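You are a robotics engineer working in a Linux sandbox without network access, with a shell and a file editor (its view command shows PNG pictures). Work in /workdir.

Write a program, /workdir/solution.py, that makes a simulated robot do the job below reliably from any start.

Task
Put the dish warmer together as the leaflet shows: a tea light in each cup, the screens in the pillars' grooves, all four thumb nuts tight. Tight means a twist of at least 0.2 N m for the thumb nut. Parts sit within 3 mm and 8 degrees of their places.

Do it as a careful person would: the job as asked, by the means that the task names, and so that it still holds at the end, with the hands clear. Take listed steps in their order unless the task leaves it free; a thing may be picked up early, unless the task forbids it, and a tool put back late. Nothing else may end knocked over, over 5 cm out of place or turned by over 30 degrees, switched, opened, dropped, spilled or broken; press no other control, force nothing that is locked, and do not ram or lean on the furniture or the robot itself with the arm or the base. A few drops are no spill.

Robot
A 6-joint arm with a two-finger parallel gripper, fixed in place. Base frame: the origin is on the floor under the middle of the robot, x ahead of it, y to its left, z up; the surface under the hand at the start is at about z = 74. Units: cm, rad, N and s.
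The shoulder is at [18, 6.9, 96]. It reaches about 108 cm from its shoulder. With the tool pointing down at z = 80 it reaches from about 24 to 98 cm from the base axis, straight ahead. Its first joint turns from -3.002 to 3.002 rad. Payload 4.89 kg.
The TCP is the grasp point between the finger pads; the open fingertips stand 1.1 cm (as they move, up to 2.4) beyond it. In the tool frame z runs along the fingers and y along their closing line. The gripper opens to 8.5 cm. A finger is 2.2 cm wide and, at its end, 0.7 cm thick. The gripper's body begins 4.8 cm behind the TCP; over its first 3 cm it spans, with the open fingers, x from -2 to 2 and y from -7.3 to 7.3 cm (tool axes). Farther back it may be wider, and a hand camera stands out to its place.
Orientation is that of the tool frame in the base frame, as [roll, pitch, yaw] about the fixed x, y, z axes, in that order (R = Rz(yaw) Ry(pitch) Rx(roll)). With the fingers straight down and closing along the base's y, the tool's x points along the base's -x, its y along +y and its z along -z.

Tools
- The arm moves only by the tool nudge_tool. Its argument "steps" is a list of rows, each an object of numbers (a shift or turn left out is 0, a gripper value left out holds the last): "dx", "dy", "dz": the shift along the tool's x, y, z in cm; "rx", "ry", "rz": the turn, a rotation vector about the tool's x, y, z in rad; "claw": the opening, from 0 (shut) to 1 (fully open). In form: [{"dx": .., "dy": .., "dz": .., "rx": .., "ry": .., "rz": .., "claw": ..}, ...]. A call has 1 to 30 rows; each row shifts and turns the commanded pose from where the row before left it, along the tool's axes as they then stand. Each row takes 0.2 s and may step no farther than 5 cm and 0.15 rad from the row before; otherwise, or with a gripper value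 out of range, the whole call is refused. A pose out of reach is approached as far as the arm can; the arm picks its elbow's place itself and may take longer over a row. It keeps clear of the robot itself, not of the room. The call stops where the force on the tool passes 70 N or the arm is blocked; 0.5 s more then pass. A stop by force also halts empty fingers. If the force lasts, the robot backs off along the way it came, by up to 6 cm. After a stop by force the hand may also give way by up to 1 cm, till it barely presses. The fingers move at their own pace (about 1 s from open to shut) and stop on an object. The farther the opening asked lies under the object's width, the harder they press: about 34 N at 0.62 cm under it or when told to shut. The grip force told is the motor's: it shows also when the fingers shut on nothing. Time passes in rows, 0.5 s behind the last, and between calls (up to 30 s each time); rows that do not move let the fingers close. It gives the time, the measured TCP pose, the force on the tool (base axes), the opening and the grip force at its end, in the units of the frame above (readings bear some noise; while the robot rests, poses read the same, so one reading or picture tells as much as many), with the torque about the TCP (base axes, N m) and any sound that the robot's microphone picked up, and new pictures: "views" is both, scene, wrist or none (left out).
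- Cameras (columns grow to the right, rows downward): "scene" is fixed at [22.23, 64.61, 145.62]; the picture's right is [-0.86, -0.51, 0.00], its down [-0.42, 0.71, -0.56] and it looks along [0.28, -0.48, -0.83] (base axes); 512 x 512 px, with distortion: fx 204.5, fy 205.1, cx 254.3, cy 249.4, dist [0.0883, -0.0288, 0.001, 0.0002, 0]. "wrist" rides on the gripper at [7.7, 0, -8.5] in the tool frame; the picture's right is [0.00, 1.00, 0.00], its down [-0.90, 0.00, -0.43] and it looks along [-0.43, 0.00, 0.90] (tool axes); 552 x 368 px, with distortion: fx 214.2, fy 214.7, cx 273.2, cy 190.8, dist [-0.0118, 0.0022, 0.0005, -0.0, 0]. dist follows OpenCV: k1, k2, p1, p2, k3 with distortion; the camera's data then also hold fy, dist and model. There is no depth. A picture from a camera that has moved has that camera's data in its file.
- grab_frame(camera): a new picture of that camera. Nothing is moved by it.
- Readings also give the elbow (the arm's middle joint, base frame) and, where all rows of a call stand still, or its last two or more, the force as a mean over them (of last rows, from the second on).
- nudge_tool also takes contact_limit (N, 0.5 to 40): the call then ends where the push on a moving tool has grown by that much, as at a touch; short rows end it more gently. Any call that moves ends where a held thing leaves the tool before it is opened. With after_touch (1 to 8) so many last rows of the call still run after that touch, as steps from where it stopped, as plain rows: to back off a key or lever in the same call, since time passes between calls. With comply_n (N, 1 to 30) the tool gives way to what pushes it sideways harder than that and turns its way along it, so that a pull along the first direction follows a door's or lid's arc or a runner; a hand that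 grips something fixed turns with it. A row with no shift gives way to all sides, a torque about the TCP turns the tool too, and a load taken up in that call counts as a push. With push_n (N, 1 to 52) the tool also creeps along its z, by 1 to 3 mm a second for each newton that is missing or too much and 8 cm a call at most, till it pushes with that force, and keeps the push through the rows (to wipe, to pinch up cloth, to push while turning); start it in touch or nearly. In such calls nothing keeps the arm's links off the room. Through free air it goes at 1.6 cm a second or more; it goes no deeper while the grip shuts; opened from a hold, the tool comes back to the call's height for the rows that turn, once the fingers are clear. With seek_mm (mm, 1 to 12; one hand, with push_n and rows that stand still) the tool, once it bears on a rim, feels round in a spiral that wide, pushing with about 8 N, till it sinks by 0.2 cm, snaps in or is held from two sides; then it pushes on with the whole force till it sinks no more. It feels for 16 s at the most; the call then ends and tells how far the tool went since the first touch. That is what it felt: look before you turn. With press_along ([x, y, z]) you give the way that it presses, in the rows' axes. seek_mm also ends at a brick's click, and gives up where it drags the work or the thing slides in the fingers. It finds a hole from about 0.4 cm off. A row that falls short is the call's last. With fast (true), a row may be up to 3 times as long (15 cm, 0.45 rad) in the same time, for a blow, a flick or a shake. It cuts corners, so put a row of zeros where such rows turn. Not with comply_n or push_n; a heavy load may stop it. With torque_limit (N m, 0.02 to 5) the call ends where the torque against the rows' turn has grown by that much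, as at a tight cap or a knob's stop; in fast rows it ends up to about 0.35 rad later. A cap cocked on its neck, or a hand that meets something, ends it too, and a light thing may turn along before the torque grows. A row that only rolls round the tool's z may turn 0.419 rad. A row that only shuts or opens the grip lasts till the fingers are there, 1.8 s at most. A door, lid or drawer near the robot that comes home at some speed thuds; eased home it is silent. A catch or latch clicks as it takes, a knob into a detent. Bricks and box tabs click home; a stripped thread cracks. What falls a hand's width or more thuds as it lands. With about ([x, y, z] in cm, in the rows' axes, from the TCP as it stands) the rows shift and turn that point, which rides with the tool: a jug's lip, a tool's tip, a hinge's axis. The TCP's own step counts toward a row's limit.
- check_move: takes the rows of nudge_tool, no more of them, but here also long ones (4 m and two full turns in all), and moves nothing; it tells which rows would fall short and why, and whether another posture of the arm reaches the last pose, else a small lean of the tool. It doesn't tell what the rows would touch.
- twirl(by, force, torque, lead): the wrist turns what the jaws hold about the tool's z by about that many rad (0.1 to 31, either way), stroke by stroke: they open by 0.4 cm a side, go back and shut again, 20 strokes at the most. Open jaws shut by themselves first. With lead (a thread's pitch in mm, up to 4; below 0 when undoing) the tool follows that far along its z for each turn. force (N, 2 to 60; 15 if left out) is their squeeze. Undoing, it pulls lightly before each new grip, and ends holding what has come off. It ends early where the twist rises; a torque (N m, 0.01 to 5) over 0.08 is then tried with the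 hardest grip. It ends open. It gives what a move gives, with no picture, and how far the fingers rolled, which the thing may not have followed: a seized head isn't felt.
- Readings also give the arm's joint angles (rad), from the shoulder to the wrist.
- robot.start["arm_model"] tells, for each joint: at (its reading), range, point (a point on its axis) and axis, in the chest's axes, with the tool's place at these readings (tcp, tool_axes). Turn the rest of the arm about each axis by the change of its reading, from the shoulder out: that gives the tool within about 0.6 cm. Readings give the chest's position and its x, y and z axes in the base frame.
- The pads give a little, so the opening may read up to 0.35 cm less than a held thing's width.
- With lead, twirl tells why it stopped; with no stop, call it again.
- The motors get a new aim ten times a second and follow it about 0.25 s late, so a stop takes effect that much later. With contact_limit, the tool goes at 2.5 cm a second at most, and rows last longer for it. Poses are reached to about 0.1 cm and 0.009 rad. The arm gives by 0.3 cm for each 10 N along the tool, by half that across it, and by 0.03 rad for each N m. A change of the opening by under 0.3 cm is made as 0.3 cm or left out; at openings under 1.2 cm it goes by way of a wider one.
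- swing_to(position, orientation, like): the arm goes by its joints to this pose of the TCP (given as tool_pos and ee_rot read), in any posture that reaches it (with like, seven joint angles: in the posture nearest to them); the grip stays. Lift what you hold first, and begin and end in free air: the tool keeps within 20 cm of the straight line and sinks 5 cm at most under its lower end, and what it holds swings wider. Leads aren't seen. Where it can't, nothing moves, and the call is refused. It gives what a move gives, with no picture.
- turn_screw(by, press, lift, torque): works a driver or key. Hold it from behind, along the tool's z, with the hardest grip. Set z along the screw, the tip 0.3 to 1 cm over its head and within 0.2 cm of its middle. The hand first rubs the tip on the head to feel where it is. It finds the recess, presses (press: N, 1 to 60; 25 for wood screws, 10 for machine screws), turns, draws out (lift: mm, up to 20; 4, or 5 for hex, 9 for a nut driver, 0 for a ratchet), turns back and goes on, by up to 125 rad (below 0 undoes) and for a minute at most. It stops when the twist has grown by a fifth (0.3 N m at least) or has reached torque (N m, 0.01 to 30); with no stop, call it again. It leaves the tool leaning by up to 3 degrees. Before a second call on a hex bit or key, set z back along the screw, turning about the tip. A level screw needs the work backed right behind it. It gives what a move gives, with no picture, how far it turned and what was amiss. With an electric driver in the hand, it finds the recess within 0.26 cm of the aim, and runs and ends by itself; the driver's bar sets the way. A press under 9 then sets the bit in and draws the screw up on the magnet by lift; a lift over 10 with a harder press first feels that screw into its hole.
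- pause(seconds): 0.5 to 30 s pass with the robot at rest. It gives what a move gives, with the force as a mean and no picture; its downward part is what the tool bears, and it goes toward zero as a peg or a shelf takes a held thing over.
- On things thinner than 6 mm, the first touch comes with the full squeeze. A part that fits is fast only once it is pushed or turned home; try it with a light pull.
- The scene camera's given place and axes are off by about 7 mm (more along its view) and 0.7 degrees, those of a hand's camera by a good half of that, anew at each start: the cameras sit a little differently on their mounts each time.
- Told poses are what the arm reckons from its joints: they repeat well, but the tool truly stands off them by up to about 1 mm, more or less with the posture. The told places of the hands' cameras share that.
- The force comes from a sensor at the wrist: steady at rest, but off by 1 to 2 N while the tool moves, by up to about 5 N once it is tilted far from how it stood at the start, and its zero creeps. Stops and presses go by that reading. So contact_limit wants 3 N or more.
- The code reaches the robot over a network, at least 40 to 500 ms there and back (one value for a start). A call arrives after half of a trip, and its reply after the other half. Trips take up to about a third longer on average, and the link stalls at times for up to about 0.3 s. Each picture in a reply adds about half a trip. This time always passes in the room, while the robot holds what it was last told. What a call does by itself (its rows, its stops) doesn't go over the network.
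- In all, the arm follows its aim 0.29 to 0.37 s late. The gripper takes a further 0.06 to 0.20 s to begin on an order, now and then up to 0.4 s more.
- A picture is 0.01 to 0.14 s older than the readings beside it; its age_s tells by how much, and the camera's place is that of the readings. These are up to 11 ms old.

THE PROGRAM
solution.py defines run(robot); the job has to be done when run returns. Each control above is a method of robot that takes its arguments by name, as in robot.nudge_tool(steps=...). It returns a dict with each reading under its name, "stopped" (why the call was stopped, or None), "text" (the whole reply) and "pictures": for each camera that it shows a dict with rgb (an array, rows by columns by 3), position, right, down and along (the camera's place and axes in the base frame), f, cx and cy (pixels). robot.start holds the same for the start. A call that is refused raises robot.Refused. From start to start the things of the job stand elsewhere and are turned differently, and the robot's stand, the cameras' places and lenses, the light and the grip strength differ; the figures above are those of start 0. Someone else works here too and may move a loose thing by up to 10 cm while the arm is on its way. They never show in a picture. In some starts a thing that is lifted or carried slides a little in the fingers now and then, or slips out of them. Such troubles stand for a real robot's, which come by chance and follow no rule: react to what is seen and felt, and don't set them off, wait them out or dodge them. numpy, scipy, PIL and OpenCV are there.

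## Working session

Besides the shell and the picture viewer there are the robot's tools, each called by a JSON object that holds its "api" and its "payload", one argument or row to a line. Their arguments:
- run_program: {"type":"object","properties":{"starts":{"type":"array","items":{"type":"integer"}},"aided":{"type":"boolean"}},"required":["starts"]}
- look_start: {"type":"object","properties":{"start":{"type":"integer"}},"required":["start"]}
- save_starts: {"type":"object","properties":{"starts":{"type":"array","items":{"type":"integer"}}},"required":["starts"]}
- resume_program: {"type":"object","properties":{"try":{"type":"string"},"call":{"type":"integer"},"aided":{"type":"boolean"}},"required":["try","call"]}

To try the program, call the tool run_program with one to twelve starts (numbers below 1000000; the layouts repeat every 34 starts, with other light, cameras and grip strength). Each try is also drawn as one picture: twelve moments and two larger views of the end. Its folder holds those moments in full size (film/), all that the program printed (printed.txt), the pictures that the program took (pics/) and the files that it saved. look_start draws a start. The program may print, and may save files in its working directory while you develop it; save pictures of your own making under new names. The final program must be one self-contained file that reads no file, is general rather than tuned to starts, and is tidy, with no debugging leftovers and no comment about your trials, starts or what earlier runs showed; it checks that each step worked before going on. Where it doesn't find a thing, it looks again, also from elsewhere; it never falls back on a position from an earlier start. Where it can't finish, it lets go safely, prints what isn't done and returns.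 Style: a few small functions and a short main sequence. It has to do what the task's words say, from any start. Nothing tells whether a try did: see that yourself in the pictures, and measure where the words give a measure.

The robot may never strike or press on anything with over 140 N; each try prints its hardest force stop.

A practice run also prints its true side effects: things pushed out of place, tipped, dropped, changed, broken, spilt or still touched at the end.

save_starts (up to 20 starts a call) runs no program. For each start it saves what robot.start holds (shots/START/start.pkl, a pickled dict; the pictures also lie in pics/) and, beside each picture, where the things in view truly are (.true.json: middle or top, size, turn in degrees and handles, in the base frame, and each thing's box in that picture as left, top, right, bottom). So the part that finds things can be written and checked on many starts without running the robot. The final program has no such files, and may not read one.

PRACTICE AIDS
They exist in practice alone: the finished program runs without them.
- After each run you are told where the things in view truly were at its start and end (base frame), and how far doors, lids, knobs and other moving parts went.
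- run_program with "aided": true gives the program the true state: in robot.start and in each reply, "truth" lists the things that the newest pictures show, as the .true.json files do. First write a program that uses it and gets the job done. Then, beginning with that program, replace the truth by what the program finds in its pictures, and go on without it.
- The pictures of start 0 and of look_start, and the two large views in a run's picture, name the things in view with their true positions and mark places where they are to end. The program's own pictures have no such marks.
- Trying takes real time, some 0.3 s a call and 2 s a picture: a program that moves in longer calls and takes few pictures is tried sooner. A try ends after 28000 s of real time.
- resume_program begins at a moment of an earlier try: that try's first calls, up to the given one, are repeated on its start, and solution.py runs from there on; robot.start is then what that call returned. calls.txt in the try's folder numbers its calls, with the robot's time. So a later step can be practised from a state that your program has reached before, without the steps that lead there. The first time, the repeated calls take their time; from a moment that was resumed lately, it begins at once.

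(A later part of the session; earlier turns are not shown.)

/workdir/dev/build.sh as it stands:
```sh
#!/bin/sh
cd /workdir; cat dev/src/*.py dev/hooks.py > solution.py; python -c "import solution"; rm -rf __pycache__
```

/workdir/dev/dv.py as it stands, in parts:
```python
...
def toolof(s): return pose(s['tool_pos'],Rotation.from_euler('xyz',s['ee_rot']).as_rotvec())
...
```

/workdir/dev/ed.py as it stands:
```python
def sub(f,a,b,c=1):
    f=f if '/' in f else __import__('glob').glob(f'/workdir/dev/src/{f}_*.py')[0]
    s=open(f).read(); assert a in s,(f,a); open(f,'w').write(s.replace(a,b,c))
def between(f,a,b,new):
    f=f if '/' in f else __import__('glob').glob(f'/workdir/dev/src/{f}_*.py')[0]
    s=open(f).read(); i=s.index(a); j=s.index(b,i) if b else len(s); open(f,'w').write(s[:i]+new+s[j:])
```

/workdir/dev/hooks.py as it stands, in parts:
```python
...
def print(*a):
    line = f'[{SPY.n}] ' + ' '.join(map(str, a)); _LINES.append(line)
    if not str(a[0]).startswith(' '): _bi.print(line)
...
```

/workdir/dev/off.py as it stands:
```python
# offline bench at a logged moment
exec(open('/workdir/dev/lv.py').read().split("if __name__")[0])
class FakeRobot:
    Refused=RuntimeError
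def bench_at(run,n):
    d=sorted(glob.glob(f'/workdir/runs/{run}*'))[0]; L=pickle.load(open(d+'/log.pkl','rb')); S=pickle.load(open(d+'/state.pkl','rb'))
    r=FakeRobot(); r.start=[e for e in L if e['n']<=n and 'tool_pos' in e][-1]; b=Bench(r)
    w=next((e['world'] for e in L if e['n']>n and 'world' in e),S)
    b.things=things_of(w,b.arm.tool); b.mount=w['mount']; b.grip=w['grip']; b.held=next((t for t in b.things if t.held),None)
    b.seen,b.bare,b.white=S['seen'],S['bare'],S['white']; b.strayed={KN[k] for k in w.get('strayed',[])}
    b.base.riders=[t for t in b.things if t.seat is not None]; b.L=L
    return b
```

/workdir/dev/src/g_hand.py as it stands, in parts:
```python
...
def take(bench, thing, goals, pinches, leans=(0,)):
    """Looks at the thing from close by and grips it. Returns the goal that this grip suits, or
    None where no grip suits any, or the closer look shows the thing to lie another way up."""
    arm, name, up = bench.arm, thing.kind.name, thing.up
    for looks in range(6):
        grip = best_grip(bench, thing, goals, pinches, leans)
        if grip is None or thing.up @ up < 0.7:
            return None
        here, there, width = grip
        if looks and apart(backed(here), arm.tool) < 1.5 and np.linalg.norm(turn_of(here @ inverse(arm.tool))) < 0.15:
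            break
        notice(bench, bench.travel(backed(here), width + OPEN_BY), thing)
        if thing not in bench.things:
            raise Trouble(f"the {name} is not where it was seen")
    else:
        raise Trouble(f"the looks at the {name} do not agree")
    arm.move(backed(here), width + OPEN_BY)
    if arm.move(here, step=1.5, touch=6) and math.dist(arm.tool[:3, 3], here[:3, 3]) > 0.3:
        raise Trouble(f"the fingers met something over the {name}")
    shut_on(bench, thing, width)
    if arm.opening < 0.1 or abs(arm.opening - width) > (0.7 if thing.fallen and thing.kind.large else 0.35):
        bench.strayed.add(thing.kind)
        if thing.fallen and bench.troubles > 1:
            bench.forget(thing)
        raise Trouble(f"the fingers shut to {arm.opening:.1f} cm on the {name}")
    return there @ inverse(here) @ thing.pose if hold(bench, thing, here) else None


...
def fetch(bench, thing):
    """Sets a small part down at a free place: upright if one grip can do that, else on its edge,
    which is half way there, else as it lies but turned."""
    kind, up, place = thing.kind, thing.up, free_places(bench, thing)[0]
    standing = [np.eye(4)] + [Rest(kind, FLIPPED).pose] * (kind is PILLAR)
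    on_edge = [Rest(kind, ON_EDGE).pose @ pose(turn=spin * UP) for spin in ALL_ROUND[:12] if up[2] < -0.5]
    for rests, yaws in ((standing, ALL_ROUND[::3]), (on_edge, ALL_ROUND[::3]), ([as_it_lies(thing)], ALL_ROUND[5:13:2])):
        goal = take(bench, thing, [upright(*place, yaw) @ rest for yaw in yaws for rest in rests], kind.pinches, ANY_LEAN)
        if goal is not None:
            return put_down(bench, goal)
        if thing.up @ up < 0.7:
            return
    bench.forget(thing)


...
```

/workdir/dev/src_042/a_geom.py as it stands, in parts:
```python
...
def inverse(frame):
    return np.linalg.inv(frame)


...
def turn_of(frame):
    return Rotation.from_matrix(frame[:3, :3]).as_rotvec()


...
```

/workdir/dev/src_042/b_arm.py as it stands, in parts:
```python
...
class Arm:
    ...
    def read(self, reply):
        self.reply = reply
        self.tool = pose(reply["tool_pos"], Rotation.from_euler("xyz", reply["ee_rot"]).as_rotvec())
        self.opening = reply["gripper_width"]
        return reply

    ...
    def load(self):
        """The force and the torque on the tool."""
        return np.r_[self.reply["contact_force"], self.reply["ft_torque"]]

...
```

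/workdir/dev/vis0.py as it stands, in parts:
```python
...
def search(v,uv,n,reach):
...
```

```bash
cd /workdir; python - <<'EOF'
import sys; sys.path.insert(0,'dev')
from ed import *
sub('g','if grip is None or thing.up @ up < 0.7:','if grip is None or thing.up @ up < 0.95:')
sub('g','        if thing.up @ up < 0.7:','        if thing.up @ up < 0.95:')
sub('g','''    if arm.opening < 0.1 or abs(arm.opening - width) > (0.7 if thing.fallen and thing.kind.large else 0.35):
''','''    empty = arm.opening < 0.1 or arm.reply["grasp_force"] < 2
    if empty or abs(arm.opening - width) > (0.7 if thing.fallen and thing.kind.large else 0.35):
''')
EOF
cat > dev/t_tries.py <<'EOF'
exec(open('/workdir/dev/off.py').read())
import os
for d in sorted(sum((glob.glob(f'/workdir/runs/{r}_*') for r in sys.argv[1:]),[])):
    L=pickle.load(open(d+'/log.pkl','rb')); cur=[]; w=None
    for e in L:
        if 'world' in e and any(t[3] for t in e['world']['things']): w=e['world']
        s=e['stack']
        if e['kw'].get('contact_limit') and ('feel_in' in s or ('put_screen' in s and 'level_screen' not in s and 'sinks_home' not in s)): cur.append(e)
        if 'bring' in s or 'check_seat' in s or 'recover' in s:
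            if len(cur)>1:
                k=[t[0] for t in w['things'] if t[3]][0]; A,B=toolof(cur[0]),toolof(cur[-1])
                print(os.path.basename(d),cur[0]['n'],k,len(cur),(inverse(A)@B)[:2,3].round(2),round(turn_of(inverse(A)@B)[2],3),'grip',w['grip'][:2,3].round(2),'recover' in s)
            cur=[]
EOF
python dev/t_tries.py 028 044 | sort -k3,3 -s
```

```text
028_start56 38 cup 3 [ 0.07 -0.04] 0.0 grip [-0.13 -0.06] False
044_start57 44 cup 2 [ 0.04 -0.07] -0.0 grip [ 0.03 -0.07] False
044_start58 74 cup 3 [-0.05  0.01] -0.0 grip [-0.   -0.01] False
044_start59 38 cup 2 [0.08 0.03] -0.0 grip [-0.03 -0.06] False
044_start64 29 cup 2 [0.09 0.  ] 0.0 grip [-0.07 -0.03] False
028_start47 307 grate 2 [ 0.01 -0.13] -0.002 grip [-0.17 -0.  ] False
044_start58 312 grate 2 [0.02 0.12] -0.0 grip [ 0.08 -0.02] False
028_start49 133 pillar 2 [-0.15  0.01] 0.0 grip [-0.06  0.04] False
028_start51 137 pillar 2 [-0.16  0.07] -0.0 grip [-0.05 -0.  ] False
028_start51 188 pillar 2 [-0.1  0. ] -0.0 grip [-0.06 -0.02] False
028_start53 206 pillar 3 [-0.2   0.08] -0.0 grip [-0.04 -0.34] False
028_start54 168 pillar 5 [-0.1  -0.05] 0.0 grip [-0.15 -0.06] False
028_start55 166 pillar 2 [-0.12  0.04] 0.0 grip [-0.06 -0.02] False
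044_start57 174 pillar 3 [-0.15 -0.  ] -0.0 grip [-0.03 -0.34] False
044_start58 174 pillar 2 [-0.08 -0.05] 0.0 grip [-0.02  0.01] False
044_start59 134 pillar 2 [-0.23  0.05] -0.0 grip [-0.06 -0.03] False
044_start59 154 pillar 2 [-0.18 -0.01] 0.0 grip [-0.04 -0.04] False
044_start61 137 pillar 4 [-0.07  0.13] -0.0 grip [-0.01  0.03] False
044_start61 163 pillar 4 [-0.14 -0.01] 0.0 grip [-0.08  0.39] False
044_start61 190 pillar 2 [-0.12  0.02] 0.0 grip [0.04 0.05] False
044_start65 124 pillar 2 [-0.17  0.  ] 0.0 grip [-0.22 -0.  ] False
044_start66 126 pillar 3 [-0.03  0.06] 0.0 grip [-0.14 -0.01] False
028_start47 215 screen 2 [0.15 0.04] 0.003 grip [-1.96  0.01] False
028_start47 236 screen 7 [ 1.28 -0.14] 0.001 grip [-1.13 -0.08] False
028_start48 226 screen 11 [-0.11 -0.14] 0.004 grip [ 0.49 -0.04] True
028_start48 498 screen 2 [ 0.04 -0.03] -0.0 grip [-2.14  0.03] False
028_start49 216 screen 2 [-0.04  0.07] 0.003 grip [-2.12  0.01] False
028_start49 236 screen 2 [-0.02  0.04] -0.002 grip [-2.08  0.01] False
028_start50 244 screen 2 [ 0.   -0.09] 0.0 grip [-1.94 -0.03] False
028_start51 210 screen 2 [-0.01  0.05] 0.001 grip [-2.02  0.01] False
028_start51 232 screen 2 [-0.01 -0.02] 0.0 grip [-2.06 -0.01] False
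028_start52 242 screen 11 [-0.02 -0.06] 0.017 grip [-0.31 -0.22] True
028_start53 240 screen 8 [ 1.19 -0.04] -0.0 grip [-1.01  0.01] False
028_start53 308 screen 2 [-0.02 -0.01] 0.0 grip [-2.06 -0.03] False
028_start54 226 screen 2 [ 0.01 -0.04] 0.0 grip [-2.04  0.02] False
028_start54 248 screen 2 [ 0.01 -0.03] 0.0 grip [-2.04  0.04] False
028_start55 224 screen 6 [0.03 0.19] -0.016 grip [-1.84 -0.04] False
028_start55 284 screen 3 [-0.1  -0.09] 0.0 grip [-1.98 -0.07] False
028_start56 214 screen 2 [-0.03  0.01] 0.0 grip [-2.02 -0.06] False
028_start56 236 screen 2 [-0.03 -0.01] 0.0 grip [-2.    0.02] False
044_start57 227 screen 4 [-0.11  0.01] 0.007 grip [-2.02 -0.11] False
044_start59 213 screen 3 [0.08 0.12] -0.0 grip [-2.03 -0.05] False
044_start60 210 screen 3 [-0.03  0.11] -0.004 grip [-2.07 -0.03] False
044_start63 197 screen 3 [0.04 0.12] 0.002 grip [-1.93 -0.1 ] False
044_start63 231 screen 3 [0.01 0.06] -0.0 grip [-2.03 -0.05] False
044_start64 196 screen 3 [0.01 0.07] 0.002 grip [-2.13  0.06] False
044_start64 240 screen 3 [-0.08  0.16] -0.004 grip [-2.13  0.06] False
044_start66 232 screen 2 [-0.08  0.09] -0.001 grip [-2.02 -0.04] False
044_start63 76 tea light 2 [-0.01 -0.05] -0.0 grip [-0.04  0.03] False
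028_start47 363 thumb nut 3 [-0.13 -0.02] -0.0 grip [-0.13  0.08] False
028_start51 280 thumb nut 3 [-0.05 -0.05] -0.0 grip [-0.08 -0.03] False
028_start53 381 thumb nut 2 [0.1  0.06] 0.001 grip [-0.   -0.06] False
028_start54 299 thumb nut 4 [-0.03 -0.04] 0.0 grip [-0.07 -0.05] False
028_start55 331 thumb nut 4 [-0.14  0.09] -0.0 grip [-0.03 -0.04] False
028_start55 377 thumb nut 5 [-0.11 -0.07] 0.0 grip [-0.04 -0.01] False
028_start55 407 thumb nut 3 [ 0.02 -0.05] 0.0 grip [-0.09  0.05] False
044_start60 353 thumb nut 3 [ 0.  -0.1] -0.0 grip [ 0.04 -0.02] False
044_start61 320 thumb nut 4 [-0.01  0.01] 0.0 grip [-0.07  0.01] False
044_start61 347 thumb nut 4 [-0.02  0.06] -0.0 grip [-0.04  0.04] False
044_start63 295 thumb nut 5 [-0.03  0.06] 0.0 grip [ 0.03 -0.04] False
044_start63 343 thumb nut 3 [-0.06 -0.02] 0.0 grip [0.02 0.03] False
044_start65 295 thumb nut 5 [0.   0.09] -0.0 grip [-0.13 -0.01] False
044_start66 315 thumb nut 3 [-0.2  0. ] -0.0 grip [0.02 0.02] False
044_start66 343 thumb nut 5 [-0.15  0.14] -0.0 grip [-0.18  0.05] True
```

```bash
cd /workdir; sh dev/build.sh
```

```text
(no output)
```

{"api": "run_program", "payload": {
  "starts": [91,96,67,68,69,70,71,72,73,74]
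}}

```text
start 91: the program ran to its end; ended at 1504 s after 381 calls; force stops 0; side effects: none; picture: runs/045_start91/film.png
truly, at the start (base frame, cm): warmer base middle [68.6, -7.1, 78.5], turned -39.0 degrees; candle cup middle [37.7, -45.2, 74.7], turned -155.0 degrees; tea light middle [66.2, -27.5, 74.9], turned -60.0 degrees; candle cup middle [44.7, -14.4, 74.7], turned 137.0 degrees; tea light middle [55.7, -21.1, 74.9], turned 137.0 degrees; candle cup middle [62.1, -32.6, 74.7], turned -50.0 degrees; tea light middle [49.7, -48.2, 74.9], turned -156.0 degrees; grooved pillar middle [76.4, -33.3, 77.1], turned -79.0 degrees; grooved pillar middle [54.8, -65.6, 77.1], turned -99.0 degrees; grooved pillar middle [57.7, -46.6, 77.1], turned -39.0 degrees; grooved pillar middle [50.1, -31.3, 77.1], turned 12.0 degrees; wind screen middle [90.5, -7.1, 76.9], turned -45.0 degrees; wind screen middle [87.0, -10.6, 76.9], turned -45.0 degrees; top grate middle [110.8, 0.5, 75.1], turned 80.0 degrees; thumb nut middle [87.8, -30.4, 74.7], turned 113.0 degrees; thumb nut middle [46.9, -35.9, 74.7], turned 109.0 degrees
truly, at the end (base frame, cm): warmer base middle [68.6, -7.1, 78.5], turned -39.0 degrees; candle cup middle [68.5, -7.1, 75.9], turned -148.0 degrees; tea light middle [63.4, -2.9, 76.6], turned 64.0 degrees; candle cup middle [73.9, -11.4, 75.9], turned 98.0 degrees; tea light middle [73.9, -11.4, 76.6], turned 97.0 degrees; candle cup middle [63.3, -2.9, 75.9], turned 76.0 degrees; tea light middle [68.5, -7.1, 76.6], turned -164.0 degrees; grooved pillar middle [73.9, -18.4, 78.3], turned 142.0 degrees; grooved pillar middle [80.7, -9.8, 78.3], turned 141.0 degrees; grooved pillar middle [63.4, 4.2, 78.3], turned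 -37.0 degrees; grooved pillar middle [56.5, -4.5, 78.3], turned -40.0 degrees; wind screen middle [65.2, -11.5, 77.5], turned -38.0 degrees; wind screen middle [72.2, -2.8, 77.5], turned 141.0 degrees; top grate middle [68.7, -7.1, 82.5], turned 141.0 degrees; thumb nut middle [81.0, -10.0, 82.6], turned 113.0 degrees; thumb nut middle [56.2, -4.2, 82.6], turned -17.0 degrees
[381] The dish warmer is put together.
cpu 49 seated 17

start 96: the program ran to its end; ended at 1410 s after 331 calls; force stops 0; side effects: none; picture: runs/045_start96/film.png
truly, at the start (base frame, cm): warmer base middle [72.9, -21.8, 78.5], turned -136.0 degrees; candle cup middle [77.6, -36.1, 74.7], turned -37.0 degrees; tea light middle [60.4, -62.4, 74.9], turned -61.0 degrees; candle cup middle [44.4, -44.6, 74.7], turned -116.0 degrees; tea light middle [57.3, -19.2, 74.9], turned -70.0 degrees; candle cup middle [34.5, -40.8, 74.7], turned 76.0 degrees; tea light middle [37.7, -25.2, 74.9], turned -171.0 degrees; grooved pillar middle [83.6, -26.5, 77.1], turned -152.0 degrees; grooved pillar middle [66.7, -45.5, 77.1], turned 161.0 degrees; grooved pillar middle [72.3, -43.3, 77.1], turned -100.0 degrees; grooved pillar middle [50.7, -58.7, 77.1], turned -91.0 degrees; wind screen middle [90.5, -7.0, 76.9], turned -45.0 degrees; wind screen middle [87.0, -10.6, 76.9], turned -45.0 degrees; top grate middle [108.6, -0.6, 75.1], turned -95.0 degrees; thumb nut middle [62.9, -11.7, 74.7], turned -44.0 degrees; thumb nut middle [63.7, -40.1, 74.7], turned -85.0 degrees
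truly, at the end (base frame, cm): warmer base middle [72.9, -21.8, 78.5], turned -136.0 degrees; candle cup middle [72.8, -21.7, 75.9], turned -27.0 degrees; tea light middle [72.8, -21.8, 76.6], turned -41.0 degrees; candle cup middle [67.9, -26.4, 75.9], turned -31.0 degrees; tea light middle [67.9, -26.4, 76.6], turned 112.0 degrees; grooved pillar middle [68.5, -33.4, 78.3], turned 43.0 degrees; grooved pillar middle [60.9, -25.4, 78.3], turned 46.0 degrees; wind screen middle [69.0, -17.6, 77.5], turned 43.0 degrees; top grate middle [72.8, -21.8, 82.5], turned -137.0 degrees; thumb nut middle [68.3, -33.7, 82.6], turned -116.0 degrees; thumb nut middle [60.7, -25.7, 82.6], turned -151.0 degrees; thumb nut middle [77.4, -9.9, 82.6], turned -121.0 degrees; leaflet middle [88.7, -52.8, 87.3], turned -139.0 degrees
[331] The dish warmer is put together.
cpu 34 seated 17

start 67: the program ran to its end; ended at 1460 s after 383 calls; force stops 0; side effects: none; picture: runs/045_start67/film.png
truly, at the start (base frame, cm): warmer base middle [72.0, -22.9, 78.5], turned -130.0 degrees; candle cup middle [61.8, -5.6, 74.7], turned -117.0 degrees; tea light middle [46.8, -18.4, 74.9], turned -142.0 degrees; candle cup middle [66.3, -57.0, 74.7], turned -116.0 degrees; tea light middle [49.8, -25.5, 74.9], turned -18.0 degrees; candle cup middle [56.7, -46.7, 74.7], turned -166.0 degrees; tea light middle [57.9, -35.2, 74.9], turned -41.0 degrees; grooved pillar middle [59.8, -60.7, 77.1], turned 90.0 degrees; grooved pillar middle [46.6, -46.2, 77.1], turned -144.0 degrees; grooved pillar middle [77.2, -42.0, 77.1], turned -73.0 degrees; grooved pillar middle [68.4, -45.3, 77.1], turned -94.0 degrees; wind screen middle [90.5, -7.0, 76.9], turned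 -45.0 degrees; wind screen middle [87.0, -10.6, 76.9], turned -45.0 degrees; top grate middle [110.5, 1.9, 75.1], turned 6.0 degrees; thumb nut middle [51.2, -53.5, 74.7], turned 50.0 degrees; thumb nut middle [86.0, -30.2, 74.7], turned -28.0 degrees
truly, at the end (base frame, cm): warmer base middle [72.0, -22.9, 78.5], turned -130.0 degrees; candle cup middle [67.6, -28.1, 75.9], turned 83.0 degrees; tea light middle [67.6, -28.0, 76.6], turned 131.0 degrees; tea light middle [72.0, -22.9, 76.6], turned 19.0 degrees; candle cup middle [72.0, -22.9, 75.9], turned -86.0 degrees; grooved pillar middle [60.6, -27.9, 78.3], turned 51.0 degrees; grooved pillar middle [75.0, -10.9, 78.3], turned -126.0 degrees; grooved pillar middle [69.1, -35.0, 78.3], turned 49.0 degrees; grooved pillar middle [83.4, -18.0, 78.3], turned -127.0 degrees; wind screen middle [67.8, -19.4, 77.5], turned 49.0 degrees; wind screen middle [76.3, -26.6, 77.5], turned 50.0 degrees; top grate middle [72.0, -22.9, 82.5], turned 50.0 degrees; thumb nut middle [60.4, -28.2, 82.6], turned -95.0 degrees; thumb nut middle [68.8, -35.3, 82.6], turned -53.0 degrees; thumb nut middle [75.2, -10.6, 82.6], turned 19.0 degrees; thumb nut middle [83.6, -17.6, 82.6], turned 160.0 degrees
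[271] Trouble: stopped in row 18: the held thing left the tool; the commanded pose is now the measured one.
[275] DROP top grate drag tool [87.4  7.2 77. ] from [110.6   1.9] on base [33.   7.6  3. ] []
[383] The dish warmer is put together.
cpu 75 seated 17

start 68: the program ran to its end; ended at 1488 s after 325 calls; force stops 0; side effects: none; picture: runs/045_start68/film.png
truly, at the start (base frame, cm): warmer base middle [62.7, 16.0, 78.5], turned -92.0 degrees; candle cup middle [65.0, -24.1, 74.7], turned 19.0 degrees; tea light middle [42.8, 9.6, 74.9], turned -47.0 degrees; candle cup middle [37.7, -1.5, 74.7], turned -35.0 degrees; tea light middle [72.9, -7.0, 74.9], turned 76.0 degrees; candle cup middle [63.1, -8.7, 74.7], turned -75.0 degrees; tea light middle [74.7, 14.2, 74.9], turned -11.0 degrees; grooved pillar middle [75.4, 27.7, 77.1], turned -52.0 degrees; grooved pillar middle [44.2, -11.9, 77.1], turned -35.0 degrees; grooved pillar middle [46.8, -20.2, 77.1], turned -70.0 degrees; grooved pillar middle [54.1, -7.9, 77.1], turned 73.0 degrees; wind screen middle [64.0, 44.0, 76.9], turned 0.0 degrees; wind screen middle [64.0, 39.0, 76.9], turned 0.0 degrees; top grate middle [49.9, 60.4, 75.1], turned 9.0 degrees; thumb nut middle [48.8, 16.8, 74.7], turned 85.0 degrees; thumb nut middle [75.8, 3.6, 74.7], turned 165.0 degrees
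truly, at the end (base frame, cm): warmer base middle [62.7, 16.0, 78.5], turned -92.0 degrees; candle cup middle [62.7, 15.9, 75.9], turned 103.0 degrees; tea light middle [62.5, 9.2, 76.6], turned -137.0 degrees; tea light middle [62.6, 15.9, 76.6], turned 103.0 degrees; candle cup middle [62.4, 9.1, 75.9], turned 177.0 degrees; tea light middle [63.1, 22.8, 76.6], turned 31.0 degrees; grooved pillar middle [67.7, 4.6, 78.3], turned 86.0 degrees; grooved pillar middle [57.7, 27.4, 78.3], turned -92.0 degrees; grooved pillar middle [68.7, 26.9, 78.3], turned -91.0 degrees; grooved pillar middle [56.7, 5.1, 78.3], turned 87.0 degrees; wind screen middle [57.2, 16.3, 77.5], turned 87.0 degrees; wind screen middle [68.3, 15.8, 77.5], turned 87.0 degrees; top grate middle [62.7, 15.9, 82.5], turned -92.0 degrees; thumb nut middle [57.6, 27.7, 82.6], turned 140.0 degrees; thumb nut middle [67.7, 4.2, 82.6], turned 61.0 degrees; thumb nut middle [56.7, 4.7, 82.6], turned 86.0 degrees
[49] fetch cup [37.2 -2.  74.8] up [0. 0. 1.]
[325] The dish warmer is put together.
cpu 39 seated 17

start 69: the program ran to its end; ended at 1423 s after 359 calls; force stops 0; side effects: none; picture: runs/045_start69/film.png
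truly, at the start (base frame, cm): warmer base middle [65.2, -27.0, 78.5], turned -134.0 degrees; candle cup middle [48.1, -41.5, 74.7], turned 10.0 degrees; tea light middle [61.6, -48.0, 74.9], turned 3.0 degrees; candle cup middle [71.7, -41.9, 74.7], turned 23.0 degrees; tea light middle [42.4, -57.1, 74.9], turned 70.0 degrees; candle cup middle [27.9, -40.4, 74.7], turned 51.0 degrees; tea light middle [41.4, -45.3, 74.9], turned 127.0 degrees; grooved pillar middle [49.3, -12.8, 77.1], turned 128.0 degrees; grooved pillar middle [77.7, -36.8, 77.1], turned 108.0 degrees; grooved pillar middle [60.9, -56.6, 77.1], turned -58.0 degrees; grooved pillar middle [22.6, -30.2, 77.1], turned 145.0 degrees; wind screen middle [83.4, -14.1, 76.9], turned -45.0 degrees; wind screen middle [79.9, -17.6, 76.9], turned -45.0 degrees; top grate middle [99.3, -11.5, 75.1], turned 139.0 degrees; thumb nut middle [56.2, -44.6, 74.7], turned 167.0 degrees; thumb nut middle [51.5, -58.8, 74.7], turned -103.0 degrees
truly, at the end (base frame, cm): warmer base middle [65.2, -27.0, 78.5], turned -134.0 degrees; candle cup middle [65.1, -27.0, 75.9], turned 101.0 degrees; tea light middle [69.9, -22.3, 76.6], turned 92.0 degrees; candle cup middle [69.9, -22.2, 75.9], turned 158.0 degrees; tea light middle [65.2, -27.0, 76.6], turned 116.0 degrees; candle cup middle [60.5, -31.9, 75.9], turned -55.0 degrees; tea light middle [60.5, -31.9, 76.6], turned 54.0 degrees; grooved pillar middle [69.1, -15.3, 78.3], turned -134.0 degrees; grooved pillar middle [53.5, -31.1, 78.3], turned 45.0 degrees; grooved pillar middle [77.0, -22.9, 78.3], turned -131.0 degrees; wind screen middle [61.3, -23.2, 77.5], turned 45.0 degrees; wind screen middle [69.2, -30.8, 77.5], turned 45.0 degrees; top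 grate middle [65.2, -27.0, 82.5], turned 45.0 degrees; thumb nut middle [77.1, -22.6, 82.6], turned -101.0 degrees; thumb nut middle [53.2, -31.4, 82.6], turned 171.0 degrees; thumb nut middle [61.0, -39.1, 82.6], turned -135.0 degrees
[156] fetch pillar [ 22.7 -30.1  77.1] up [0. 0. 1.]
[359] The dish warmer is put together.
cpu 38 seated 17

start 70: the program ran to its end; ended at 1807 s after 385 calls; force stops 0; side effects: none; picture: runs/045_start70/film.png
truly, at the start (base frame, cm): warmer base middle [75.7, -26.1, 78.5], turned -135.0 degrees; candle cup middle [77.1, -5.5, 74.7], turned -156.0 degrees; tea light middle [73.1, -73.5, 74.9], turned -158.0 degrees; candle cup middle [40.3, -31.6, 74.7], turned -129.0 degrees; tea light middle [74.0, -44.3, 74.9], turned 95.0 degrees; candle cup middle [69.8, -59.1, 74.7], turned -116.0 degrees; tea light middle [55.1, -34.4, 74.9], turned 23.0 degrees; grooved pillar middle [49.1, -62.8, 77.1], turned -22.0 degrees; grooved pillar middle [62.9, -45.5, 77.1], turned -25.0 degrees; grooved pillar middle [34.9, -38.3, 77.1], turned -36.0 degrees; grooved pillar middle [62.2, -57.9, 77.1], turned -48.0 degrees; wind screen middle [94.0, -10.6, 76.9], turned -45.0 degrees; wind screen middle [90.5, -14.1, 76.9], turned -45.0 degrees; top grate middle [105.5, 2.5, 75.1], turned 153.0 degrees; thumb nut middle [56.8, -52.7, 74.7], turned -34.0 degrees; thumb nut middle [47.1, -50.5, 74.7], turned 18.0 degrees
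truly, at the end (base frame, cm): warmer base middle [75.7, -26.1, 78.5], turned -135.0 degrees; candle cup middle [75.6, -26.1, 75.9], turned -126.0 degrees; candle cup middle [70.8, -30.9, 75.9], turned 96.0 degrees; tea light middle [75.5, -26.1, 76.6], turned 122.0 degrees; tea light middle [70.9, -30.8, 76.6], turned -68.0 degrees; grooved pillar middle [63.9, -30.0, 78.3], turned 47.0 degrees; grooved pillar middle [87.4, -22.2, 78.3], turned -135.0 degrees; grooved pillar middle [79.6, -14.3, 78.3], turned -139.0 degrees; grooved pillar middle [71.6, -37.8, 78.3], turned 48.0 degrees; wind screen middle [71.7, -22.1, 77.5], turned 45.0 degrees; wind screen middle [79.5, -29.9, 77.5], turned 45.0 degrees; top grate middle [75.6, -26.2, 82.5], turned 45.0 degrees; thumb nut middle [63.6, -30.4, 82.6], turned -134.0 degrees; thumb nut middle [71.4, -38.1, 82.6], turned -19.0 degrees; thumb nut middle [79.9, -14.1, 82.6], turned -109.0 degrees; thumb nut middle [87.7, -21.9, 82.6], turned 99.0 degrees
[96] fetch tea light [ 73.4 -74.   74.9] up [0. 0. 1.]
[128] Trouble: stopped in row 1: the held thing left the tool; the commanded pose is now the measured one.
[132] DROP grooved pillar bring tool [ 34.6 -38.1  82.9] from [ 34.6 -38.1] on base [-37.5  20.5   8.9] []
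[320] Trouble: stopped in row 2: the held thing left the tool; the commanded pose is now the measured one.
[324] DROP thumb nut bring tool [ 47.  -50.6  79.8] from [ 47.1 -50.7] on base [-37.4   2.9   5.8] []
[344] fetch thumb nut [ 46.9 -54.4  74.8] up [ 0.  0. -1.]
[355] fetch thumb nut [ 46.5 -54.5  75.3] up [-0.3  1.   0. ]
[358] fetch thumb nut [ 46.  -54.   75.3] up [-1.  0.  0.]
[385] The dish warmer is put together.
cpu 47 seated 17

start 71: the program ran to its end; ended at 1578 s after 416 calls; force stops 0; side effects: none; picture: runs/045_start71/film.png
truly, at the start (base frame, cm): warmer base middle [73.7, -30.2, 78.5], turned 40.0 degrees; candle cup middle [47.8, -68.5, 74.7], turned -19.0 degrees; tea light middle [52.2, -30.3, 74.9], turned -126.0 degrees; candle cup middle [32.1, -59.3, 74.7], turned -48.0 degrees; tea light middle [63.0, -48.9, 74.9], turned 46.0 degrees; candle cup middle [39.6, -41.3, 74.7], turned 62.0 degrees; tea light middle [64.1, -62.8, 74.9], turned 33.0 degrees; grooved pillar middle [89.3, -32.6, 77.1], turned -12.0 degrees; grooved pillar middle [45.5, -58.1, 77.1], turned 94.0 degrees; grooved pillar middle [36.7, -33.5, 77.1], turned -157.0 degrees; grooved pillar middle [83.0, -44.5, 77.1], turned 104.0 degrees; wind screen middle [94.0, -17.7, 76.9], turned -45.0 degrees; wind screen middle [90.5, -21.2, 76.9], turned -45.0 degrees; top grate middle [111.3, -1.5, 75.1], turned 127.0 degrees; thumb nut middle [61.5, -55.6, 74.7], turned -39.0 degrees; thumb nut middle [66.7, -71.1, 74.7], turned 101.0 degrees
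truly, at the end (base frame, cm): warmer base middle [73.7, -30.2, 78.5], turned 40.0 degrees; tea light middle [68.5, -34.5, 76.6], turned 139.0 degrees; candle cup middle [73.7, -30.1, 75.9], turned 51.0 degrees; tea light middle [73.7, -30.0, 76.6], turned 82.0 degrees; candle cup middle [68.5, -34.5, 75.9], turned -48.0 degrees; tea light middle [78.8, -25.9, 76.6], turned 175.0 degrees; grooved pillar middle [68.6, -41.5, 78.3], turned 41.0 degrees; grooved pillar middle [61.6, -33.0, 78.3], turned 40.0 degrees; wind screen middle [70.3, -25.8, 77.5], turned 40.0 degrees; top grate middle [73.8, -30.2, 82.5], turned 40.0 degrees; thumb nut middle [68.4, -41.7, 82.6], turned 81.0 degrees; thumb nut middle [61.3, -33.3, 82.6], turned 17.0 degrees; thumb nut middle [79.0, -18.6, 82.6], turned -150.0 degrees; leaflet middle [95.7, -57.5, 87.3], turned -137.0 degrees
[152] Trouble: the fingers shut to 3.4 cm on the tea light.
[387] fetch thumb nut [ 66.8 -71.2  74.8] up [0. 0. 1.]
[416] The dish warmer is put together.
cpu 79 seated 17

start 72: the program ran to its end; ended at 1601 s after 393 calls; force stops 0; side effects: none; picture: runs/045_start72/film.png
truly, at the start (base frame, cm): warmer base middle [78.9, -34.9, 78.5], turned 48.0 degrees; candle cup middle [67.1, -53.3, 74.7], turned 18.0 degrees; tea light middle [85.7, -47.7, 74.9], turned -139.0 degrees; candle cup middle [47.2, -29.0, 74.7], turned -20.0 degrees; tea light middle [57.1, -67.0, 74.9], turned -157.0 degrees; candle cup middle [72.3, -65.4, 74.7], turned -77.0 degrees; tea light middle [55.2, -49.3, 74.9], turned -120.0 degrees; grooved pillar middle [53.9, -39.9, 77.1], turned -170.0 degrees; grooved pillar middle [63.1, -23.6, 77.1], turned -146.0 degrees; grooved pillar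 middle [61.3, -58.9, 77.1], turned -125.0 degrees; grooved pillar middle [50.9, -53.1, 77.1], turned 9.0 degrees; wind screen middle [94.0, -17.7, 76.9], turned -45.0 degrees; wind screen middle [90.5, -21.2, 76.9], turned -45.0 degrees; top grate middle [111.6, -6.3, 75.1], turned -160.0 degrees; thumb nut middle [61.1, -30.2, 74.7], turned -149.0 degrees; thumb nut middle [52.7, -63.2, 74.7], turned -155.0 degrees
truly, at the end (base frame, cm): warmer base middle [78.3, -34.5, 78.5], turned 48.0 degrees; candle cup middle [78.2, -34.5, 75.9], turned 108.0 degrees; tea light middle [82.8, -29.6, 76.6], turned -49.0 degrees; candle cup middle [73.8, -39.6, 75.9], turned -136.0 degrees; tea light middle [78.2, -34.6, 76.6], turned -127.0 degrees; candle cup middle [82.9, -29.6, 75.9], turned 1.0 degrees; tea light middle [73.8, -39.6, 76.6], turned -146.0 degrees; grooved pillar middle [89.9, -30.0, 78.3], turned -130.0 degrees; grooved pillar middle [75.0, -46.5, 78.3], turned 48.0 degrees; grooved pillar middle [66.8, -39.1, 78.3], turned 48.0 degrees; wind screen middle [74.2, -30.9, 77.5], turned 48.0 degrees; wind screen middle [82.5, -38.2, 77.5], turned 48.0 degrees; top grate middle [78.3, -34.5, 82.5], turned -132.0 degrees; thumb nut middle [66.5, -39.4, 82.6], turned 54.0 degrees; thumb nut middle [74.7, -46.8, 82.6], turned -164.0 degrees; leaflet middle [100.1, -53.5, 87.3], turned -135.0 degrees
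[57] fetch cup [ 72.3 -65.4  74.8] up [0. 0. 1.]
[116] fetch tea light [ 85.7 -47.6  74.9] up [0. 0. 1.]
[393] The dish warmer is put together.
cpu 46 seated 17

start 73: the program ran to its end; ended at 1530 s after 379 calls; force stops 0; side effects: none; picture: runs/045_start73/film.png
truly, at the start (base frame, cm): warmer base middle [69.7, -38.4, 78.5], turned -138.0 degrees; candle cup middle [39.1, -45.8, 74.7], turned -16.0 degrees; tea light middle [51.3, -31.2, 74.9], turned 116.0 degrees; candle cup middle [39.1, -57.7, 74.7], turned 10.0 degrees; tea light middle [58.4, -66.1, 74.9], turned 22.0 degrees; candle cup middle [53.4, -78.5, 74.7], turned -31.0 degrees; tea light middle [36.8, -72.6, 74.9], turned -172.0 degrees; grooved pillar middle [47.0, -50.6, 77.1], turned -85.0 degrees; grooved pillar middle [65.6, -64.2, 77.1], turned 103.0 degrees; grooved pillar middle [82.0, -48.8, 77.1], turned 47.0 degrees; grooved pillar middle [32.4, -48.9, 77.1], turned -141.0 degrees; wind screen middle [87.0, -24.7, 76.9], turned -45.0 degrees; wind screen middle [83.4, -28.3, 76.9], turned -45.0 degrees; top grate middle [102.8, -12.1, 75.1], turned 61.0 degrees; thumb nut middle [44.6, -71.6, 74.7], turned 167.0 degrees; thumb nut middle [62.5, -57.2, 74.7], turned 111.0 degrees
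truly, at the end (base frame, cm): warmer base middle [69.7, -38.4, 78.5], turned -138.0 degrees; candle cup middle [64.6, -43.0, 75.9], turned -138.0 degrees; tea light middle [64.5, -42.9, 76.6], turned 23.0 degrees; candle cup middle [69.6, -38.4, 75.9], turned 97.0 degrees; tea light middle [69.7, -38.4, 76.6], turned -128.0 degrees; grooved pillar middle [81.6, -35.0, 78.3], turned -138.0 degrees; grooved pillar middle [57.8, -41.7, 78.3], turned 42.0 degrees; grooved pillar middle [65.2, -49.9, 78.3], turned 41.0 degrees; grooved pillar middle [74.3, -26.9, 78.3], turned -138.0 degrees; wind screen middle [66.0, -34.3, 77.5], turned 42.0 degrees; wind screen middle [73.4, -42.4, 77.5], turned 42.0 degrees; top grate middle [69.8, -38.4, 82.5], turned 42.0 degrees; thumb nut middle [57.5, -42.0, 82.6], turned 42.0 degrees; thumb nut middle [81.9, -34.7, 82.6], turned -175.0 degrees; thumb nut middle [74.6, -26.6, 82.6], turned -179.0 degrees; thumb nut middle [64.8, -50.1, 82.6], turned 177.0 degrees
[54] fetch cup [ 53.3 -78.5  74.8] up [0. 0. 1.]
[351] fetch thumb nut [ 75.8 -77.2  74.8] up [0. 0. 1.]
[379] The dish warmer is put together.
cpu 44 seated 17

start 74: the program ran to its end; ended at 1545 s after 445 calls; force stops 0; side effects: none; picture: runs/045_start74/film.png
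truly, at the start (base frame, cm): warmer base middle [70.6, -30.3, 78.5], turned -134.0 degrees; candle cup middle [60.2, -19.4, 74.7], turned -129.0 degrees; tea light middle [88.3, -30.9, 74.9], turned -30.0 degrees; candle cup middle [48.1, -51.4, 74.7], turned -146.0 degrees; tea light middle [31.3, -35.7, 74.9], turned 65.0 degrees; candle cup middle [44.2, -39.4, 74.7], turned -47.0 degrees; tea light middle [56.7, -46.6, 74.9], turned -173.0 degrees; grooved pillar middle [62.2, -57.2, 77.1], turned 94.0 degrees; grooved pillar middle [75.0, -46.3, 77.1], turned 105.0 degrees; grooved pillar middle [53.8, -22.9, 77.1], turned 76.0 degrees; grooved pillar middle [39.8, -52.8, 77.1], turned -126.0 degrees; wind screen middle [90.5, -14.1, 76.9], turned -45.0 degrees; wind screen middle [87.0, -17.6, 76.9], turned -45.0 degrees; top grate middle [107.7, -6.7, 75.1], turned 43.0 degrees; thumb nut middle [68.3, -14.5, 74.7], turned -32.0 degrees; thumb nut middle [57.7, -70.5, 74.7], turned -38.0 degrees
truly, at the end (base frame, cm): warmer base middle [70.5, -30.3, 78.5], turned -134.0 degrees; candle cup middle [70.5, -30.3, 75.9], turned -113.0 degrees; tea light middle [75.3, -25.4, 76.6], turned 92.0 degrees; tea light middle [66.0, -35.1, 76.6], turned 4.0 degrees; candle cup middle [65.9, -35.2, 75.9], turned -166.0 degrees; tea light middle [70.4, -30.3, 76.6], turned -128.0 degrees; grooved pillar middle [58.8, -34.4, 78.3], turned 46.0 degrees; grooved pillar middle [66.8, -42.1, 78.3], turned 45.0 degrees; grooved pillar middle [74.4, -18.5, 78.3], turned -135.0 degrees; grooved pillar middle [82.3, -26.2, 78.3], turned -132.0 degrees; wind screen middle [66.5, -26.4, 77.5], turned 46.0 degrees; wind screen middle [74.6, -34.1, 77.5], turned 46.0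 degrees; top grate middle [70.6, -30.3, 82.5], turned -134.0 degrees; thumb nut middle [82.5, -25.9, 82.6], turned -16.0 degrees; thumb nut middle [66.5, -42.4, 82.6], turned -53.0 degrees; thumb nut middle [58.6, -34.7, 82.6], turned -51.0 degrees
[315] Trouble: the fingers shut to 0.0 cm on the grate.
[321] Trouble: the grate is not where it was seen.
[445] The dish warmer is put together.
cpu 43 seated 17
```

```bash
cd /workdir; cp -r dev/src dev/src_045; cat > dev/t_end.py <<'EOF'
import glob,pickle,sys,re,os,numpy as np
for d in sorted(sum((glob.glob(f'/workdir/runs/{r}_*') for r in sys.argv[1:]),[])):
    L=pickle.load(open(d+'/log.pkl','rb'))
    tw=[e for e in L if e['call']=='twirl']
    print(os.path.basename(d),[(e['kw']['torque'],(re.search(r'rolled[^.;]*?([\d.]+) rad',e['text']) or [0,'?'])[1],(e['stopped'] or '')[:14],round(abs(e['ft_torque'][2]),2)) for e in tw],'maxF',round(max(np.linalg.norm(e['contact_force']) for e in L if 'contact_force' in e)))
print(tw[-1]['text'][:700])
EOF
python dev/t_end.py 045; cat runs/045_start74/printed.txt | tail -8 | cut -c1-300; python dev/lv.py 045_start74 3 1 310-330
```

```text
045_start67 [(0.3, '?', '', 0.0), (0.3, '?', '', 0.01), (0.3, '?', 'the twist at t', 0.0), (0.3, '?', '', 0.0), (0.3, '?', '', 0.01), (0.3, '?', 'the twist at t', 0.01), (0.3, '?', '', 0.01), (0.3, '?', '', 0.0), (0.3, '?', 'the twist at t', 0.01), (0.3, '?', '', 0.02), (0.3, '?', '', 0.0), (0.3, '?', 'the twist at t', 0.01)] maxF 5
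045_start68 [(0.3, '?', '', 0.01), (0.3, '?', '', 0.02), (0.3, '?', 'the twist at t', 0.0), (0.3, '?', '', 0.0), (0.3, '?', '', 0.01), (0.3, '?', '', 0.02), (0.3, '?', 'the twist at t', 0.02), (0.3, '?', '', 0.0), (0.3, '?', '', 0.0), (0.3, '?', '', 0.01), (0.3, '?', 'the twist at t', 0.01), (0.3, '?', '', 0.01), (0.3, '?', '', 0.01), (0.3, '?', 'the twist at t', 0.01)] maxF 6
045_start69 [(0.3, '?', '', 0.01), (0.3, '?', '', 0.01), (0.3, '?', 'the twist at t', 0.01), (0.3, '?', '', 0.01), (0.3, '?', '', 0.0), (0.3, '?', 'the twist at t', 0.0), (0.3, '?', '', 0.02), (0.3, '?', '', 0.0), (0.3, '?', 'the twist at t', 0.01), (0.3, '?', '', 0.0), (0.3, '?', '', 0.0), (0.3, '?', 'the twist at t', 0.01)] maxF 5
045_start70 [(0.3, '?', '', 0.01), (0.3, '?', '', 0.01), (0.3, '?', '', 0.03), (0.3, '?', '', 0.0), (0.3, '?', '', 0.03), (0.3, '?', 'the twist at t', 0.03), (0.3, '?', '', 0.0), (0.3, '?', '', 0.01), (0.3, '?', 'the twist at t', 0.01), (0.3, '?', '', 0.01), (0.3, '?', '', 0.02), (0.3, '?', 'the twist at t', 0.03), (0.3, '?', '', 0.0), (0.3, '?', '', 0.02), (0.3, '?', 'it turns too h', 0.01), (0.3, '?', '', 0.03), (0.3, '?', 'the twist at t', 0.03)] maxF 5
045_start71 [(0.3, '?', '', 0.01), (0.3, '?', '', 0.01), (0.3, '?', 'the twist at t', 0.02), (0.3, '?', '', 0.02), (0.3, '?', '', 0.02), (0.3, '?', 'the twist at t', 0.01), (0.3, '?', '', 0.02), (0.3, '?', '', 0.0), (0.3, '?', 'the twist at t', 0.01), (0.3, '?', '', 0.01), (0.3, '?', '', 0.01), (0.3, '?', '', 0.0), (0.3, '?', 'the twist at t', 0.01)] maxF 5
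045_start72 [(0.3, '?', '', 0.01), (0.3, '?', '', 0.0), (0.3, '?', 'the twist at t', 0.01), (0.3, '?', '', 0.02), (0.3, '?', '', 0.02), (0.3, '?', 'the twist at t', 0.02), (0.3, '?', '', 0.02), (0.3, '?', '', 0.01), (0.3, '?', 'the twist at t', 0.01), (0.3, '?', '', 0.01), (0.3, '?', '', 0.01), (0.3, '?', '', 0.01), (0.3, '?', 'the twist at t', 0.03)] maxF 19
045_start73 [(0.3, '?', '', 0.0), (0.3, '?', '', 0.0), (0.3, '?', 'the twist at t', 0.0), (0.3, '?', '', 0.0), (0.3, '?', '', 0.0), (0.3, '?', 'the twist at t', 0.0), (0.3, '?', '', 0.01), (0.3, '?', '', 0.01), (0.3, '?', 'the twist at t', 0.01), (0.3, '?', '', 0.01), (0.3, '?', '', 0.02), (0.3, '?', 'the twist at t', 0.01)] maxF 5
045_start74 [(0.3, '?', '', 0.0), (0.3, '?', '', 0.01), (0.3, '?', 'the twist at t', 0.0), (0.3, '?', '', 0.0), (0.3, '?', '', 0.01), (0.3, '?', 'the twist at t', 0.01), (0.3, '?', '', 0.01), (0.3, '?', '', 0.01), (0.3, '?', 'the twist at t', 0.01), (0.3, '?', '', 0.01), (0.3, '?', '', 0.01), (0.3, '?', 'the twist at t', 0.02)] maxF 5
045_start91 [(0.3, '?', '', 0.0), (0.3, '?', '', 0.0), (0.3, '?', 'the twist at t', 0.0), (0.3, '?', '', 0.0), (0.3, '?', '', 0.02), (0.3, '?', 'the twist at t', 0.01), (0.3, '?', '', 0.02), (0.3, '?', '', 0.01), (0.3, '?', 'the twist at t', 0.01), (0.3, '?', '', 0.02), (0.3, '?', '', 0.03), (0.3, '?', 'the twist at t', 0.02)] maxF 6
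045_start96 [(0.3, '?', '', 0.01), (0.3, '?', '', 0.03), (0.3, '?', 'the twist at t', 0.02), (0.3, '?', '', 0.01), (0.3, '?', '', 0.03), (0.3, '?', 'the twist at t', 0.03), (0.3, '?', '', 0.0), (0.3, '?', '', 0.01), (0.3, '?', 'the twist at t', 0.0), (0.3, '?', '', 0.02), (0.3, '?', '', 0.0), (0.3, '?', 'the twist at t', 0.02)] maxF 5
clock: 1402.3
tool_pos: [68.27, -33.67, 84.84]
ee_rot: [-3.126, -0.012, 1.855]
contact_force: [0.1, -0.1, 0.0]
mean force: [0.36, -0.13, 0.23]
ft_torque: [0.02, 0.0, -0.02]
gripper_width: 4.04
grasp_force: 0.0
joint angles: [-0.684, 0.668, 0.0, 1.442, 2.093, 1.578, 0.602]
elbow: [26.89, -16.1, 129.39]
chest position: [-0.01, -0.01, 96.01]
chest axes: [[1.0, 0.0, 0.0], [0.0, 1.0, 0.0], [0.0, 0.0, 1.0]]
fingers rolled: 4.904
strokes: 4
stopped: the twist at the wrist rose to the torque asked for
[315] Trouble: the fingers shut to 0.0 cm on the grate.
[321] Trouble: the grate is not where it was seen.
[445] The dish warmer is put together.
cpu 43 seated 17
```

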